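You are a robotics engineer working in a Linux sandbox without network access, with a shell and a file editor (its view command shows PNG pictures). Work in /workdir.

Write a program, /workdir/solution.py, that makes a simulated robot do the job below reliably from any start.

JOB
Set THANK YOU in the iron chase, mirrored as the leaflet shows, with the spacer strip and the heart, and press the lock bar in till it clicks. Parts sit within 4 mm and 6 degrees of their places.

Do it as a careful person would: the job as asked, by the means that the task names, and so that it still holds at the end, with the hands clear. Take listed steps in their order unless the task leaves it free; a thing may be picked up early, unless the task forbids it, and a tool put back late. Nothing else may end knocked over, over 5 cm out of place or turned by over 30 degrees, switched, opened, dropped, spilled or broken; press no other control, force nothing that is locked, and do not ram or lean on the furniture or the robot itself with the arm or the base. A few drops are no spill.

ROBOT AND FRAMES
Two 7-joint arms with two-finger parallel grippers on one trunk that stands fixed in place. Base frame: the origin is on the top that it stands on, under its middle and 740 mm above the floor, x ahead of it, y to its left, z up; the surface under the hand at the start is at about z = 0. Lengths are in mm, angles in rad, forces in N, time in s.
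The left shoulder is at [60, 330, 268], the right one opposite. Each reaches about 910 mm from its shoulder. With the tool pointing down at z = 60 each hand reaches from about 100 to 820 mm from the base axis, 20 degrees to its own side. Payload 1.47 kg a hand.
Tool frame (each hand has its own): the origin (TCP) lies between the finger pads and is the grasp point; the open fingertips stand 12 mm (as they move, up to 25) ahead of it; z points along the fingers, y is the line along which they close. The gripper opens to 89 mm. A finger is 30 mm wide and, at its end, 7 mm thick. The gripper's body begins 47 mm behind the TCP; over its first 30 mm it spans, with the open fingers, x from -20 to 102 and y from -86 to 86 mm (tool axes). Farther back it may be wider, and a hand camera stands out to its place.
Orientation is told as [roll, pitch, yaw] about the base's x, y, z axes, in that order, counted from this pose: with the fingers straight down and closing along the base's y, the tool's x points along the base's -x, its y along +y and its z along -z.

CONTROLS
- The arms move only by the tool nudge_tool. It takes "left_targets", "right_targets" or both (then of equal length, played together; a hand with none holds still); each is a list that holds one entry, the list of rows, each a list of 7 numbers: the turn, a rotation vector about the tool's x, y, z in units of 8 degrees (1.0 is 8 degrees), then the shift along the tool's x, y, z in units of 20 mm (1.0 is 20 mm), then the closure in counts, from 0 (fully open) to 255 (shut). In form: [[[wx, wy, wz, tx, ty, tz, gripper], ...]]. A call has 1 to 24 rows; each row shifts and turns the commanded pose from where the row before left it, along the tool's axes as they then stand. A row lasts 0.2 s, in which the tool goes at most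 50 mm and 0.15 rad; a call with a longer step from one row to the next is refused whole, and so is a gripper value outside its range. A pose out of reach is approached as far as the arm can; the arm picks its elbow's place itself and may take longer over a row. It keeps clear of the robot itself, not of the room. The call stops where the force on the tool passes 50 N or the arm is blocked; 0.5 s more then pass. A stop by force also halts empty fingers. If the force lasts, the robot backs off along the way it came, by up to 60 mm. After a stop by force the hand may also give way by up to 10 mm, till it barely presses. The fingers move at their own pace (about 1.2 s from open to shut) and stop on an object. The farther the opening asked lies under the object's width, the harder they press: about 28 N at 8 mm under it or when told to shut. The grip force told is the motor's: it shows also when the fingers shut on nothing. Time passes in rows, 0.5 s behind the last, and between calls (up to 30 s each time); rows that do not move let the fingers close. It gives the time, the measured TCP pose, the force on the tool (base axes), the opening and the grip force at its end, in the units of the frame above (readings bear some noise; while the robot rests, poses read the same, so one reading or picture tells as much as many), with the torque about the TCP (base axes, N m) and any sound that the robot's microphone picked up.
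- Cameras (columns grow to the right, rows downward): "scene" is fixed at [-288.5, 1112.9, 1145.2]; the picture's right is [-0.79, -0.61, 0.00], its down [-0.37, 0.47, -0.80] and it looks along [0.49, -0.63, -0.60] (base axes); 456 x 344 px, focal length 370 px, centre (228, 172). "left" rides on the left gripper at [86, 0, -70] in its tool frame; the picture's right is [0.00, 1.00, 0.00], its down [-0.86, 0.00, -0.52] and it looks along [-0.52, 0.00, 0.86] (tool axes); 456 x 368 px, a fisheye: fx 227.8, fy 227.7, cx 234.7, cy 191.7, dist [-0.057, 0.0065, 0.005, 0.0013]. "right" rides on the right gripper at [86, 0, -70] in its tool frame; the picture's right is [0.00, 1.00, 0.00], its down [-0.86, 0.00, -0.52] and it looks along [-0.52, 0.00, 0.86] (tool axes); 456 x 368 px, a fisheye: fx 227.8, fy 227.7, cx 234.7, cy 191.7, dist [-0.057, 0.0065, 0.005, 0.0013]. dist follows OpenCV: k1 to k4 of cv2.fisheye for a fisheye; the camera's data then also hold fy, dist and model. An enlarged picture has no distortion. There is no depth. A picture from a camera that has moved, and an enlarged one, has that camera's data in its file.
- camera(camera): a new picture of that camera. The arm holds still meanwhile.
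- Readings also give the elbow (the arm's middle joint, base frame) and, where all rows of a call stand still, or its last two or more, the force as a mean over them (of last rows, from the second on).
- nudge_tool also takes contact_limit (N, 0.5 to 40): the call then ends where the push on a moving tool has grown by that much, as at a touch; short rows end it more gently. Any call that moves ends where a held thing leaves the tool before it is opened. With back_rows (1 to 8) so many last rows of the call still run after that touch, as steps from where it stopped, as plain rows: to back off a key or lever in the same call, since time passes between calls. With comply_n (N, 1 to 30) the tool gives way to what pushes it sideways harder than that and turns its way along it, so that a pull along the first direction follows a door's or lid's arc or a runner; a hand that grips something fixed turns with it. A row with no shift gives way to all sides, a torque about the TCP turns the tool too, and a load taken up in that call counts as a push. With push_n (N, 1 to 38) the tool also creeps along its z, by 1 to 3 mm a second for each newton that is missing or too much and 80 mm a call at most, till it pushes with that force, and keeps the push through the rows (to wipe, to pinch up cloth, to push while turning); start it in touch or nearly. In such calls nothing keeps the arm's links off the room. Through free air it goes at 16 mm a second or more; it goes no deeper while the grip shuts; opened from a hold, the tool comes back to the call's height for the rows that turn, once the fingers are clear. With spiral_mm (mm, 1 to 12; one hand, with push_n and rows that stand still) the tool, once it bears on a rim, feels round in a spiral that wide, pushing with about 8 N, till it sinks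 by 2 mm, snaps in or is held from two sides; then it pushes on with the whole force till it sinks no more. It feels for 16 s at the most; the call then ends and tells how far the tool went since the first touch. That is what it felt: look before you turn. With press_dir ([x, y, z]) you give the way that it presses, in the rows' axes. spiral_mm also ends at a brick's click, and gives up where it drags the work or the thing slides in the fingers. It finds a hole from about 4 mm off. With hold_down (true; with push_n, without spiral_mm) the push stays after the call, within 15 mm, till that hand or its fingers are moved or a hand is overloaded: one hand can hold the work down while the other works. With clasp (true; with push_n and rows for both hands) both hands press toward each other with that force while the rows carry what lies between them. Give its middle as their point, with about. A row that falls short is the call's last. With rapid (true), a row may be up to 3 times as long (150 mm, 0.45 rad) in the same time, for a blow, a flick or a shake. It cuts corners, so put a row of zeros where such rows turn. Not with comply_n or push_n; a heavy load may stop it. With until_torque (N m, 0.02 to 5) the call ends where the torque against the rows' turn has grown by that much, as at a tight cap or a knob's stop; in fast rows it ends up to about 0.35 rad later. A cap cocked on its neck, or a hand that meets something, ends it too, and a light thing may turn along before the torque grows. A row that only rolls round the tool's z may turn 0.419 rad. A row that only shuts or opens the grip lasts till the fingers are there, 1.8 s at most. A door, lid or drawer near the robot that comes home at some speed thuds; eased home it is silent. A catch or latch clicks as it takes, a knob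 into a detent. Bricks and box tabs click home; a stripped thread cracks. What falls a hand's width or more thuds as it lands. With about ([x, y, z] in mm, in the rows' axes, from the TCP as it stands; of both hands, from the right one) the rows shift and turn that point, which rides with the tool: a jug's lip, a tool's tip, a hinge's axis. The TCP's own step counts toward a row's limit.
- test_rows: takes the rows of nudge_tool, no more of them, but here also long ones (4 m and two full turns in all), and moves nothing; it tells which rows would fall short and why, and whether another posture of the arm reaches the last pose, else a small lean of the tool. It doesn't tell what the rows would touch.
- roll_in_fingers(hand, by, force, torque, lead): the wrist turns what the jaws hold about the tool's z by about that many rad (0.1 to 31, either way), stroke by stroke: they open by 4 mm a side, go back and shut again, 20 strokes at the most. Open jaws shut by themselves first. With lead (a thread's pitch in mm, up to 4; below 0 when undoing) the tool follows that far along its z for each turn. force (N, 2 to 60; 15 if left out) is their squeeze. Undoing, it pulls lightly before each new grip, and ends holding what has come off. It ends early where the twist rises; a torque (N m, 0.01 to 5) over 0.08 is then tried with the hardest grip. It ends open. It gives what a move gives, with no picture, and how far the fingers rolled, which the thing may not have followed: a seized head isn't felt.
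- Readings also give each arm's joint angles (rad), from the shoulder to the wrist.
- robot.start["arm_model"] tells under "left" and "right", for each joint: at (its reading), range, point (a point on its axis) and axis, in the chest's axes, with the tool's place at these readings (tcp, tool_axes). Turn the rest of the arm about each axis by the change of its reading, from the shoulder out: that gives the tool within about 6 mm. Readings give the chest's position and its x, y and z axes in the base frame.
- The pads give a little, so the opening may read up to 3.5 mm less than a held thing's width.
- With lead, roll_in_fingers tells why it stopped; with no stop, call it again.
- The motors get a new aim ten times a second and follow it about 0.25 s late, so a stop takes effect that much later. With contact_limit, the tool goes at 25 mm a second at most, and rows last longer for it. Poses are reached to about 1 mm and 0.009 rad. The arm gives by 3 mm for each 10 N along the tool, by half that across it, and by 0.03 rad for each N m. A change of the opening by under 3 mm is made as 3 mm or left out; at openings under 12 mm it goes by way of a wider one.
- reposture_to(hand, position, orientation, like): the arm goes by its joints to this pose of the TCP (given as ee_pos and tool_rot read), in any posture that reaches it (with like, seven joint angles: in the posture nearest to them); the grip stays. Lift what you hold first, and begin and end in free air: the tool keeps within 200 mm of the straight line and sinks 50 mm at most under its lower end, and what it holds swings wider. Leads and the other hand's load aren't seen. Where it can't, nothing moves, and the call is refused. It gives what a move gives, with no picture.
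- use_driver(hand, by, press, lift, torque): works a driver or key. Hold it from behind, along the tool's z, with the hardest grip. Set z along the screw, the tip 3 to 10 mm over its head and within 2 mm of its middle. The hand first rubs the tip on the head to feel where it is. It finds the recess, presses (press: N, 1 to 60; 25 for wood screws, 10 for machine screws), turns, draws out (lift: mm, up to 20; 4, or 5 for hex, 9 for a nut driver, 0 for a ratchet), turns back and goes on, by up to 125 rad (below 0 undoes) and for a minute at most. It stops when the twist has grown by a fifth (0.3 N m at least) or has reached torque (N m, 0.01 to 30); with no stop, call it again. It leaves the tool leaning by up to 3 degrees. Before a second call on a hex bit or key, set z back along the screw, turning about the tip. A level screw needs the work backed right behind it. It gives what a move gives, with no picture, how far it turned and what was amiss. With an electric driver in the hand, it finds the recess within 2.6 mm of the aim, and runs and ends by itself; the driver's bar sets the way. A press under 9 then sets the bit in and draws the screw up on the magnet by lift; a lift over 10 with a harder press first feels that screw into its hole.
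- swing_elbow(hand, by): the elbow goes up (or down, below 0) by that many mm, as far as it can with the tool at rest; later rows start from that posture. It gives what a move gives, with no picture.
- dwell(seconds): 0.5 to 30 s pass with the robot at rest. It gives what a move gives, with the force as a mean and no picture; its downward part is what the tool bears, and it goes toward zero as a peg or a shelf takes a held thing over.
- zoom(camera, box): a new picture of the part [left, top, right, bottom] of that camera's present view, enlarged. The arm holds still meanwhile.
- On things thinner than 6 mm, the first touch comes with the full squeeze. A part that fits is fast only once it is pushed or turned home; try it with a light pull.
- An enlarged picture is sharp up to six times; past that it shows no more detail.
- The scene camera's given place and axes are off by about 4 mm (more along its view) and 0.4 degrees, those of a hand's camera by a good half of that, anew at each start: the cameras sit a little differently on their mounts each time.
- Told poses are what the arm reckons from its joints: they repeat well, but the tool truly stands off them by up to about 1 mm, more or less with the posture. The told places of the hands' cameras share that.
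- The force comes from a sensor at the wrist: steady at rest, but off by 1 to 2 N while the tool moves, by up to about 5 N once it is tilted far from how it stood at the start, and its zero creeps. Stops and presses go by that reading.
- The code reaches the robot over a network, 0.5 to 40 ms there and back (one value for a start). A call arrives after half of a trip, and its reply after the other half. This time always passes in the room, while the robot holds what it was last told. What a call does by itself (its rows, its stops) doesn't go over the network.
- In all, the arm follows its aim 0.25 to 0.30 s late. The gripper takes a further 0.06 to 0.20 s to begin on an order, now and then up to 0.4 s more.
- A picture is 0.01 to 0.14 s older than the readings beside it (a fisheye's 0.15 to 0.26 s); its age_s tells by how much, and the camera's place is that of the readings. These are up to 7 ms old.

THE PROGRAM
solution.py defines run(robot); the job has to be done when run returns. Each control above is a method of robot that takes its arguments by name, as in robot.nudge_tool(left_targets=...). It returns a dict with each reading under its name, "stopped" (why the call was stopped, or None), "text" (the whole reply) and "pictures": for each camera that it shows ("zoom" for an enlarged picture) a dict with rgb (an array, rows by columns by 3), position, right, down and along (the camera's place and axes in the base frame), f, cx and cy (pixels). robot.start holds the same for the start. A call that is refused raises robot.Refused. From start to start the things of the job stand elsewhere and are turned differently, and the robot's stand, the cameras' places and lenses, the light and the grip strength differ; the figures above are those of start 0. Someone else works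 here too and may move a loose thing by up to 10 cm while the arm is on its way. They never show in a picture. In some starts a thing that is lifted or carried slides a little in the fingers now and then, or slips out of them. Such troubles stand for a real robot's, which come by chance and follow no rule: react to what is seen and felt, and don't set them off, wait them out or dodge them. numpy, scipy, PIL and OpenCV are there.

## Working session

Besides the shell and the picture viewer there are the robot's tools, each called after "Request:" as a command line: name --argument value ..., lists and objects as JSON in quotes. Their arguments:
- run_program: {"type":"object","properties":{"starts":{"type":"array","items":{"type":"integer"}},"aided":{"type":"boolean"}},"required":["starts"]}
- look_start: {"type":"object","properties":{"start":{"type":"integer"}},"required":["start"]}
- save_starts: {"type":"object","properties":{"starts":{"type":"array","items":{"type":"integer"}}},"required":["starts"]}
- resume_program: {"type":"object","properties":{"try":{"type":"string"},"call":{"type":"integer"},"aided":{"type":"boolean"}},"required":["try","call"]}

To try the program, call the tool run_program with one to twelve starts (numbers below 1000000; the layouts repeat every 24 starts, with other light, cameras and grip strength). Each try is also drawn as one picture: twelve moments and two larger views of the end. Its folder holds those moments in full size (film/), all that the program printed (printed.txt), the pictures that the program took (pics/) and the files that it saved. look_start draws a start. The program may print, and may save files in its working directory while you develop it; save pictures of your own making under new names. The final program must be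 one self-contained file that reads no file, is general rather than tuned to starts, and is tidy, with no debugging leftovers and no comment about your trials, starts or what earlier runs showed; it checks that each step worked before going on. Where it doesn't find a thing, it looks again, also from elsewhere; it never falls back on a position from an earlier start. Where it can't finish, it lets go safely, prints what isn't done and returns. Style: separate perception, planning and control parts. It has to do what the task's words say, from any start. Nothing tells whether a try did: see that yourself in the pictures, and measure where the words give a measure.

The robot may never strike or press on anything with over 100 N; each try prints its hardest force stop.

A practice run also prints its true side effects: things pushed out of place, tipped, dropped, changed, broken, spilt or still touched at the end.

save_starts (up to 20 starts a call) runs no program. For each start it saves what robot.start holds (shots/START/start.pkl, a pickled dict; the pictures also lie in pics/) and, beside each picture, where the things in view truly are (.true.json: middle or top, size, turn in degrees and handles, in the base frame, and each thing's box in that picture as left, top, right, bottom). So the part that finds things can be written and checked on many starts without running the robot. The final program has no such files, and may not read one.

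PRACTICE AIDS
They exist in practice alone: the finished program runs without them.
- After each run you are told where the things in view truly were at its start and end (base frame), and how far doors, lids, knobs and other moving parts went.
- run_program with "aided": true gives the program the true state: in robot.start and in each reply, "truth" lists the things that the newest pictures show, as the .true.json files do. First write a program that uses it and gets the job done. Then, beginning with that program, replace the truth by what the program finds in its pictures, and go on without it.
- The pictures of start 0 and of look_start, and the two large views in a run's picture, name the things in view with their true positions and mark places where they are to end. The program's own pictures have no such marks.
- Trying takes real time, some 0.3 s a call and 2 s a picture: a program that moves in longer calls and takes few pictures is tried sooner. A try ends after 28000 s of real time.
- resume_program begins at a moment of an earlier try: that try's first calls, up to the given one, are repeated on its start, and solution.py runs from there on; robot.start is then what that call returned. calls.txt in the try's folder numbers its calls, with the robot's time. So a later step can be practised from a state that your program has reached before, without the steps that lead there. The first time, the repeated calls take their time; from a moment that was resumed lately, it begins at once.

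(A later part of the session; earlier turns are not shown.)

```bash
cd /workdir && cat src/e_control.py src/f_job.py
```

```text
# =============================================================================
# Control
# =============================================================================

class Trouble(Exception):
    """A step did not work out; the caller may look again and repeat it."""


class Hand:
    """One arm with its gripper."""

    def __init__(self, robot, side):
        self.robot, self.side = robot, side
        self.model = ArmModel(robot.start["arm_model"][side],
                              np.array(robot.start["chest position"]))
        self.clicks = 0
        self.read(robot.start)
        self.aim = self.pose.copy()     # the commanded pose, from which rows count
        self.closure = 0.0
        self.part = self.grasp = None   # what it holds, and the tool's pose in that part's frame

    def read(self, reply):
        side = self.side
        self.reply = reply
        self.pose = pose(reply[side + "_ee_pos"],
                         Rotation.from_euler("xyz", reply[side + "_tool_rot"]).as_matrix()
                         @ TOOL_DOWN)
        self.joints = np.array(reply[side + "_joint angles"])
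        self.force = np.array(reply[side + "_wrist_force"])
        self.opening = reply[side + "_width"]
        sounds = reply["text"].partition("heard:")[2]
        self.clicks += "snap" in sounds or "click" in sounds

    def load_boxes(self):
        return placed(inverse(self.grasp), self.part.boxes) if self.part else []

    def boxes(self):
        return hand_boxes(min(self.opening, FULLY_OPEN)) + self.load_boxes()

    def part_pose(self):
        return self.pose @ inverse(self.grasp)

    def holds(self):
        return self.part is not None and -5 < self.opening - grip_width(self.part, self.grasp) < 2

    def rows(self, waypoints, step):
        rows, last = [], self.aim
        for waypoint in waypoints:
            shift = waypoint[:3, 3] - last[:3, 3]
            spin = rotation_vector(last[:3, :3].T @ waypoint[:3, :3])
            count = int(max(np.linalg.norm(shift) / step, np.linalg.norm(spin) / 0.14)) + 1
            for k in range(count):
                axes = last[:3, :3] @ rotation(spin * k / count)
                row = [*spin / count / np.radians(8), *axes.T @ shift / count / 20, self.closure]
                rows.append([float(value) for value in row])
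            last = waypoint
        return rows

    def nudge(self, rows, **options):
        self.read(self.robot.nudge_tool(**{self.side + "_targets": [rows]}, **options))
        return not self.reply["stopped"] and "out of reach" not in self.reply["text"]

    def follow(self, waypoints, step=45.0, **options):
        """Moves through the waypoints in straight lines; tells whether it got to the last."""
        rows = self.rows(waypoints, step)
        done = all(self.nudge(rows[i:i + 24], **options) for i in range(0, len(rows), 24))
        shift, angle = distance(self.pose, waypoints[-1])
        self.aim = (waypoints[-1] if done and shift < 1.2 and angle < 0.01 else self.pose).copy()
        return done and shift < 6 and angle < 0.05

    def feel(self, waypoints, limit=4.0, step=3.0):
        """Like follow, but slowly and only as far as nothing is in the way."""
        return self.follow(waypoints, step, contact_limit=limit)

    def shift(self, vector, step=20.0):
        return self.follow([pose(vector) @ self.aim], step)

    def press(self, direction, limit):
        """Presses harder and harder, up to the limit; tells whether something clicked."""
        clicks, zero = self.clicks, self.force
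        for _ in range(24):
            self.shift(1.5 * direction)
            if self.clicks > clicks or self.reply["stopped"] or (zero - self.force) @ direction > limit:
                break
        return self.clicks > clicks

    def reposture(self, target, joints):
        orientation = Rotation.from_matrix(target[:3, :3] @ TOOL_DOWN).as_euler("xyz")
        try:
            self.read(self.robot.reposture_to(hand=self.side, position=target[:3, 3].tolist(),
                                              orientation=orientation.tolist(),
                                              like=[float(angle) for angle in joints]))
        except self.robot.Refused:
            return False
        arrived = distance(self.pose, target)[0] < 4
        self.aim = (target if arrived else self.pose).copy()
        return arrived

    def set_opening(self, opening):
        closure = float(np.clip((FULLY_OPEN - opening) / 0.35, 0, 255))
        if closure != self.closure:
            self.closure = closure
            self.nudge([[0, 0, 0, 0, 0, 0, closure]])

    def grip(self, part, grasp):
        self.part, self.grasp = part, grasp
        self.set_opening(0)
        return self.holds()

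    def release(self, spare):
        """Opens the fingers by `spare` beyond the part's width; gives the part's pose."""
        frame = self.part_pose()
        self.set_opening(grip_width(self.part, self.grasp) + spare)
        self.part = self.grasp = None
        return frame


# =============================================================================
# The job
# =============================================================================

class Job:
    def __init__(self, robot):
        self.hands = {side: Hand(robot, side) for side in ("left", "right")}
        self.cameras = {side: Camera(robot, hand) for side, hand in self.hands.items()}
        models = {side: hand.model for side, hand in self.hands.items()}
        self.world = World([np.array(robot.start["chest position"][:2])]
                           + [model.base for model in models.values()])
        self.planner = Planner(self.world, models)
        self.active = self.hands["left"]
        self.failed = []        # (side, tool pose) of grasps that the arm could not get to

    # ------------------------------------------------------------- getting about

    def other(self, hand):
        return self.hands["right" if hand.side == "left" else "left"]

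    def sides(self):
        return [self.active.side, self.other(self.active).side]

    def check_load(self, hand):
        """Notes where a part fell, if it has left the fingers."""
        if hand.part and not hand.holds():
            shape, frame = hand.part, hand.part_pose()
            hand.part = hand.grasp = None
            self.world.lose(shape, frame[:3, 3])
            raise Trouble(f"the {shape.name} slipped out")

    def change_posture(self, hand, target, joints):
        """Goes by the joints to a pose over the target or near that."""
        for height in (200, 280):
            hand.follow([raised(hand.aim, height)])
            self.check_load(hand)
            for level in np.linspace(target[2, 3], height, 4):
                (joints,), _ = hand.model.solve(raised(target, level)[None], [joints], 12)
            for stop in self.planner.stops(hand.side, hand.aim, raised(target, height), joints):
                if hand.reposture(*stop):
                    return self.check_load(hand)
                self.check_load(hand)
        raise Trouble("the arm found no way")

    def travel(self, hand, target, *then):
        """Brings the tool to the target, in a posture from which it can go on as given."""
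        (joints,), (cost,) = hand.model.postures([target], *([later] for later in then))
        if cost == np.inf:
            raise Trouble("out of reach")
        tuck, (shift, angle) = tuck_of(joints), distance(hand.pose, target)
        by_rows = tuck == tuck_of(hand.joints) and (not tuck or (shift < 60 and angle < 0.5))
        for by_joints in (False, True) if by_rows else (True,):
            if by_joints:
                self.change_posture(hand, target, joints)
            arrived = hand.follow(self.planner.route(hand.side, hand.aim, hand.joints, target,
                                                     joints, hand.boxes(), hand.part))
            self.check_load(hand)
            if arrived:
                return
        raise Trouble("the arm did not get there")

    def park(self, hand):
        sign = np.sign(hand.model.base[1])
        rest = tool_pose((150, sign * 620, 380), np.pi + sign * 1.27)
        if distance(hand.pose, rest)[0] > 30:
            hand.follow([raised(hand.aim, 300)])
            self.travel(hand, rest)

    def use(self, side):
        self.active = self.hands[side]
        self.park(self.other(self.active))
        return self.active

    def go_to_look(self, target, eyes):
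        """Brings a camera to one of the eyes; gives that camera, or None."""
        for side, tool in self.planner.viewpoints(target, eyes, self.sides())[:3]:
            with suppress(Trouble):
                self.use(side).set_opening(FULLY_OPEN)
                self.travel(self.active, tool)
                return self.cameras[side]

    # ------------------------------------------------------------- finding things

    def sightings(self, camera, top, thorough):
        world = self.world
        top = top.without(world.leaflet_boxes())
        return camera.find_parts(top, world.pillar_boxes(top.eye), world.supports, thorough)

    def survey(self, thorough):
        """Looks the whole table over from above, each hand on its own side."""
        world, tops, sightings = self.world, [], []
        for side, span in product(self.hands, (165, 495)):
            hand, camera = self.use(side), self.cameras[side]
            y = np.sign(hand.model.base[1]) * span
            if span > 200 and not thorough and not tops[-1].green()[-3 if y < 0 else 2].any():
                continue
            hand.set_opening(FULLY_OPEN)
            self.travel(hand, tool_pose((400, y, 470), np.pi, 0.12) @ pose(-CAMERA_IN_TOOL[:3, 3]))
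            camera.calibrate()
            tops.append(camera.top_view((10, y - 270), (620, y + 270)))
            if not world.seated:
                world.mat = find_mat(tops)
                world.leaflet = world.mat and find_leaflet(tops, world.mat)
            sightings += self.sightings(camera, tops[-1], thorough)
        world.take_in(sightings)

    def look_around(self, point, reach=170):
        """Looks at the table around a point; gives the parts found there."""
        eyes = [(point[0] + dx, point[1] + dy, 310) for dx, dy in
                ((0, 0), (70, 0), (140, 0), (-70, 0), (70, 90), (70, -90))]
        camera = self.go_to_look(point * (1, 1, 0), eyes)
        if camera:
            top = camera.top_view(point[:2] - reach, point[:2] + reach)
            self.world.take_in(self.sightings(camera, top, True))

    def find(self, shape):
        """Makes sure that the world has a pose for the part."""
        world = self.world
        if shape in world.lost:
            self.look_around(world.lost[shape])
        if not world.knows(shape):
            self.survey(thorough=True)
        if not world.knows(shape):
            raise Trouble(f"the {shape.name} is nowhere to be seen")
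        if shape in world.glimpsed:
            if shape is CHASE:
                self.look_at_chase()
            if shape is LOCK_BAR:
                self.find_bar_face()
            world.glimpsed.remove(shape)

    def inspect(self, camera, shape, guess):
        """Measures a loose part from where the hand stands."""
        frame = camera.measure(shape, guess, self.world.supports, self.world.things(shape))
        if frame is None:
            self.world.lose(shape, guess[:3, 3])
            raise Trouble(f"the {shape.name} is not where it was")
        self.world.loose[shape] = frame

    def find_bar_face(self):
        """If the lock bar lies on a side, looks at one of the two sides that may be its face."""
        frame = self.world.loose[LOCK_BAR]
        middle, (along, _, face) = frame[:3, 3], frame[:3, :3].T
        if abs(face[2]) < 0.7:
            camera = self.go_to_look(middle, [middle + 175 * Z + 125 * sign * face + shift * along
                                              for sign in (1, -1) for shift in (0, 50, -50)])
            if camera is None:
                raise Trouble("no view of the lock bar")
            self.inspect(camera, LOCK_BAR, frame)

    def locate_chase(self, hand, rough=False):
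        world = self.world
        frame = self.cameras[hand.side].measure_chase(
            world.chase, world.contents(), grown(placed(hand.pose, hand.load_boxes()), 1.5), rough)
        if frame is None:
            world.lose(CHASE, world.chase[:3, 3])
            raise Trouble("the chase is not where it was")
        world.chase = frame

    def look_at_chase(self):
        middle = self.world.chase[:3, 3]
        camera = self.go_to_look(middle, [middle + (dx, dy, 220) for dx, dy in
                                          ((0, 0), (60, 0), (-60, 0), (0, 60), (0, -60), (120, 0))])
        if camera is None:
            raise Trouble("no view of the chase")
        self.locate_chase(camera.hand, rough=True)

    def check_grasp(self, hand):
        """Measures how the part sits in the fingers."""
        self.check_load(hand)
        grasp = self.cameras[hand.side].measure_held(hand.part, hand.grasp)
        if grasp is None:
            raise Trouble(f"the {hand.part.name} does not sit in the fingers as it should")
        hand.grasp = grasp

    # ------------------------------------------------------------- handling parts

    def approach(self, shape):
        """Brings a hand over the part and measures it from there; gives the transfer to make."""
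        world = self.world
        for _ in range(4):
            options = [one for one in self.planner.transfers(shape) if not any(
                side == one.side and distance(tool, one.frame @ one.grasp) < (3, 0.05)
                for side, tool in self.failed)]
            if not options:
                world.lose(shape, world.loose[shape][:3, 3])
                raise Trouble(f"no way to take the {shape.name}")
            plan = options[0]
            hand = self.use(plan.side)
            hand.set_opening(max(plan.opening, 50))
            self.failed.append((plan.side, plan.frame @ plan.grasp))
            self.travel(hand, standoff(plan.frame, plan.grasp), plan.frame @ plan.grasp)
            self.failed.pop()
            self.inspect(self.cameras[plan.side], shape, plan.frame)
            frame = world.loose[shape]
            shift, angle = distance(frame, plan.frame)
            still = self.planner.pickups(plan.side, shape, frame, [(plan.grasp, 0.0)])
            if still and shift < 12 and angle < 0.2:
                return replace(still[0], goal=plan.goal)
        raise Trouble(f"the {shape.name} does not stay in place")

    def pick(self, hand, shape, plan):
        tool, up = plan.frame @ plan.grasp, plan.frame[:3, :3] @ upper_axis(plan.frame)
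        hand.set_opening(plan.opening)
        if not (hand.follow([pose(40 * up) @ tool, pose(24 * up) @ tool], 15)
                and hand.feel([tool], 5.0, 4.0) and hand.grip(shape, plan.grasp)):
            hand.part = hand.grasp = None
            hand.set_opening(plan.opening)
            hand.shift(STANDOFF * up)
            self.world.lose(shape, plan.frame[:3, 3])
            raise Trouble(f"the fingers missed the {shape.name}")
        del self.world.loose[shape]
        hand.follow([pose(10 * up) @ hand.aim, pose(10 * up + 35 * Z) @ hand.aim], 12)
        self.check_load(hand)

    def put_down(self, hand, goal):
        """Sets the held part down on the mat, by feel."""
        shape = hand.part
        self.travel(hand, pose(45 * Z) @ goal @ hand.grasp, goal @ hand.grasp)
        with suppress(Trouble):
            self.check_grasp(hand)
        self.check_load(hand)
        hand.feel([pose(8 * Z) @ goal @ hand.grasp], 5.0, 5.0)
        self.check_load(hand)
        hand.feel([pose(-1.5 * Z) @ goal @ hand.grasp], 4.0, 1.5)
        self.check_load(hand)
        self.world.loose[shape] = hand.release(14)
        hand.shift(STANDOFF * Z)

    def stage(self, hand):
        """Sets the held part down where it can be taken up again."""
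        goal = self.planner.resting_place(hand.side, hand.part, hand.grasp)
        if goal is None:
            raise Trouble(f"no place for the {hand.part.name}")
        self.put_down(hand, goal)

    def pass_over(self, giver):
        """The other hand takes the strip by the side that is to be up, and sets it down."""
        shape, taker = giver.part, self.other(giver)
        offer, grasp = self.planner.meeting(shape, giver.side, giver.grasp)
        self.travel(giver, offer)
        self.check_grasp(giver)
        frame = giver.part_pose()
        taker.set_opening(grip_width(shape, grasp) + 30)
        self.travel(taker, frame @ grasp @ pose(-150 * Z), frame @ grasp)
        taker.follow([frame @ grasp @ pose(-STANDOFF * Z)], 25)
        frame = self.cameras[taker.side].measure_offered(
            shape, frame, placed(giver.pose, grown(finger_boxes(giver.opening), 4.0)))
        taken = (frame is not None and taker.follow([frame @ grasp @ pose(-30 * Z)], 15)
                 and taker.feel([frame @ grasp], 5.0, 4.0) and taker.grip(shape, grasp))
        leaver = giver if taken else taker
        leaver.part = leaver.grasp = None
        leaver.set_opening(55)
        leaver.follow([leaver.aim @ pose(-150 * Z)], 25)
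        self.use(self.other(leaver).side)
        if not taken:
            raise Trouble(f"the other hand missed the {shape.name}")
        self.stage(taker)

    def over_slot(self, hand, offset, dip=0.0):
        """The tool's pose with its part at an offset from the slot, the right end lower by `dip`."""
        return self.world.chase @ pose(offset) @ slot_of(hand.part) @ turn(dip * Y) @ hand.grasp

    def offset(self, hand):
        """Where the held part is, counted from its slot."""
        return (inverse(self.world.chase @ slot_of(hand.part)) @ hand.part_pose())[:3, 3]

    def sink(self, hand, spot, height, dip=0.0):
        """Lowers the held part by feel; tells whether it got about as far down as asked."""
        if not hand.feel([self.over_slot(hand, (*spot[:2], height), dip)], 4.0, 2.0):
            self.check_load(hand)
            if self.offset(hand)[2] > height + 3:
                return False
            hand.shift(1.0 * Z)
        return True

    def slide(self, hand, axis, back):
        """Slides the held part along an axis of the chase till it touches, and then a little back."""
        direction = self.world.chase[:3, axis]
        hand.feel([pose((4.5 - self.offset(hand)[axis]) * direction) @ hand.aim], 4.0, 0.7)
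        self.check_load(hand)
        hand.shift(-back * direction)

    def lower(self, hand, height):
        """Brings the held part down beside its neighbours, and up to them.

        A part with little room first rides just over the rim till it touches the far side of
        its gap; the spacer, which has rim at both ends, dips its right end for that.
        """
        shape, spot = hand.part, self.planner.entry(hand.part)
        dip = 0.07 * (shape is SPACER)
        hand.follow([self.over_slot(hand, spot + 29 * Z, dip)], 10)
        if any(shape is line[-1] for line in LINES):
            axis = int(shape is LOCK_BAR)
            if not self.sink(hand, spot, RIM_HEIGHT + (0 if dip else 2), dip):
                return False
            self.slide(hand, axis, PLAY[axis] / 2)
            spot = self.offset(hand)
        if not self.sink(hand, spot, height):
            return False
        if shape.relief:
            self.slide(hand, 1, 0.5)
            self.slide(hand, 0, 0.3)
        return True

    def seat(self, hand):
        """Puts the held part in its slot, measuring both from just above it."""
        shape, entry = hand.part, self.planner.entry(hand.part)
        self.travel(hand, self.over_slot(hand, entry + HOVER * Z), self.over_slot(hand, entry + 8 * Z))
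        for _ in range(4):
            self.check_grasp(hand)
            self.locate_chase(hand)
            height, = self.planner.release_heights(shape, [hand.grasp])
            if height == np.inf:
                raise Trouble(f"the {shape.name} has slid too far in the fingers")
            if np.linalg.norm(self.offset(hand) - entry - HOVER * Z) < 8:
                if self.lower(hand, height + 0.3):
                    hand.release(4.5)
                    self.world.seated[shape] = np.zeros(2)
                    hand.shift(35 * self.world.chase[:3, 2], 10)
                    return
                hand.shift((HOVER - self.offset(hand)[2]) * self.world.chase[:3, 2], 10)
            hand.follow([self.over_slot(hand, entry + HOVER * Z)], 15)
        raise Trouble(f"the {shape.name} does not go in")

    def touch_down(self, y, height, yaws):
        """Sets shut fingertips on what lies at about that height on the bed's middle line."""
        for side, tool in self.planner.pokes(y, height, yaws, self.sides())[:3]:
            with suppress(Trouble):
                hand = self.use(side)
                hand.set_opening(0)
                self.travel(hand, pose(45 * Z) @ tool, tool)
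                hand.feel([pose(14 * Z) @ tool], 4.0, 5.0)
                hand.feel([pose(-6 * Z) @ tool], 3.0, 1.5)
                return hand
        raise Trouble("the fingertips do not reach into the chase")

    def push_spacer(self):
        """Pushes the spacer, and with it the first line, up to the head.

        The fingers' flat narrow sides do it just over the floor, where they cannot tip it.
        """
        way = 6 - self.planner.entry(SPACER)[1]
        y = slot_of(SPACER)[1, 3] - SPACER.half[1] - FINGER_HALF_WIDTH - way
        hand = self.touch_down(y, 0.0, (np.pi / 2, -np.pi / 2))
        _, ahead, up = self.world.chase[:3, :3].T
        hand.shift(1.5 * up)
        if hand.feel([pose((way - 4) * ahead) @ hand.aim], 4.0, 2.0):
            hand.feel([pose(9 * ahead) @ hand.aim], 4.0, 0.7)
        hand.shift(-4 * ahead)
        hand.shift(STANDOFF * up, 12)

    def press_bar(self):
        """Presses the lock bar down till it clicks."""
        world = self.world
        y = slot_of(LOCK_BAR)[1, 3] + world.seated[LOCK_BAR][1]
        for _ in range(3):
            clicks = sum(hand.clicks for hand in self.hands.values())
            hand = self.touch_down(y, LOCK_BAR.size[2], (0, np.pi))
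            up = world.chase[:3, 2]
            clicked = (sum(hand.clicks for hand in self.hands.values()) > clicks
                       or hand.press(-up, PRESS_LIMIT))
            hand.shift(STANDOFF * up, 10)
            self.check_seat(LOCK_BAR)
            if clicked:
                return
        raise Trouble("the lock bar does not click")

    def check_seat(self, shape):
        """Measures where the part has come to lie; if that isn't its slot, it counts as loose."""
        world, hand = self.world, self.active
        hand.set_opening(FULLY_OPEN)
        if shape in STRIPS:
            self.locate_chase(hand)
        del world.seated[shape]
        self.inspect(self.cameras[hand.side], shape, world.chase @ slot_of(shape))
        frame = inverse(world.chase @ slot_of(shape)) @ world.loose[shape]
        shift, angle = distance(frame, np.eye(4))
        if shift > 7 or abs(frame[2, 3]) > 3 or angle > 0.14 or frame[2, 2] < np.cos(0.07):
            raise Trouble(f"the {shape.name} lies {shift:.0f} mm and {angle:.2f} rad off its slot")
        del world.loose[shape]
        world.seated[shape] = np.minimum((shape.corners(frame).min(0) + shape.half)[:2], 0)

    def advance(self, shape):
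        """Makes one transfer of the part toward its slot."""
        self.find(CHASE)
        self.find(shape)
        plan = self.approach(shape)
        hand = self.hands[plan.side]
        self.pick(hand, shape, plan)
        if plan.goal is not None:
            self.put_down(hand, plan.goal)
        elif shape in STRIPS and upper_axis(plan.frame)[2] < 1:
            self.pass_over(hand)
        else:
            self.seat(hand)
            if shape is SPACER:
                self.push_spacer()
            self.check_seat(shape)

    def empty_hands(self):
        for hand in self.hands.values():
            for _ in range(2):
                with suppress(Trouble):
                    if hand.part:
                        self.stage(hand)

    def set_part(self, shape):
        for _ in range(10):
            try:
                self.advance(shape)
            except Trouble as trouble:
                print(f"Again: {trouble}.")
                self.empty_hands()
            if shape in self.world.seated:
                return
        raise Trouble(f"the {shape.name} is not set")

    def run(self):
        self.survey(thorough=False)
        for shape in STEPS:
            self.set_part(shape)
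        self.press_bar()


def run(robot):
    job = Job(robot)
    try:
        job.run()
        print("THANK YOU is set and locked.")
    except Trouble as trouble:
        print(f"Not done: {trouble}.")
    for hand in job.hands.values():
        with suppress(Trouble):
            job.park(hand)
```

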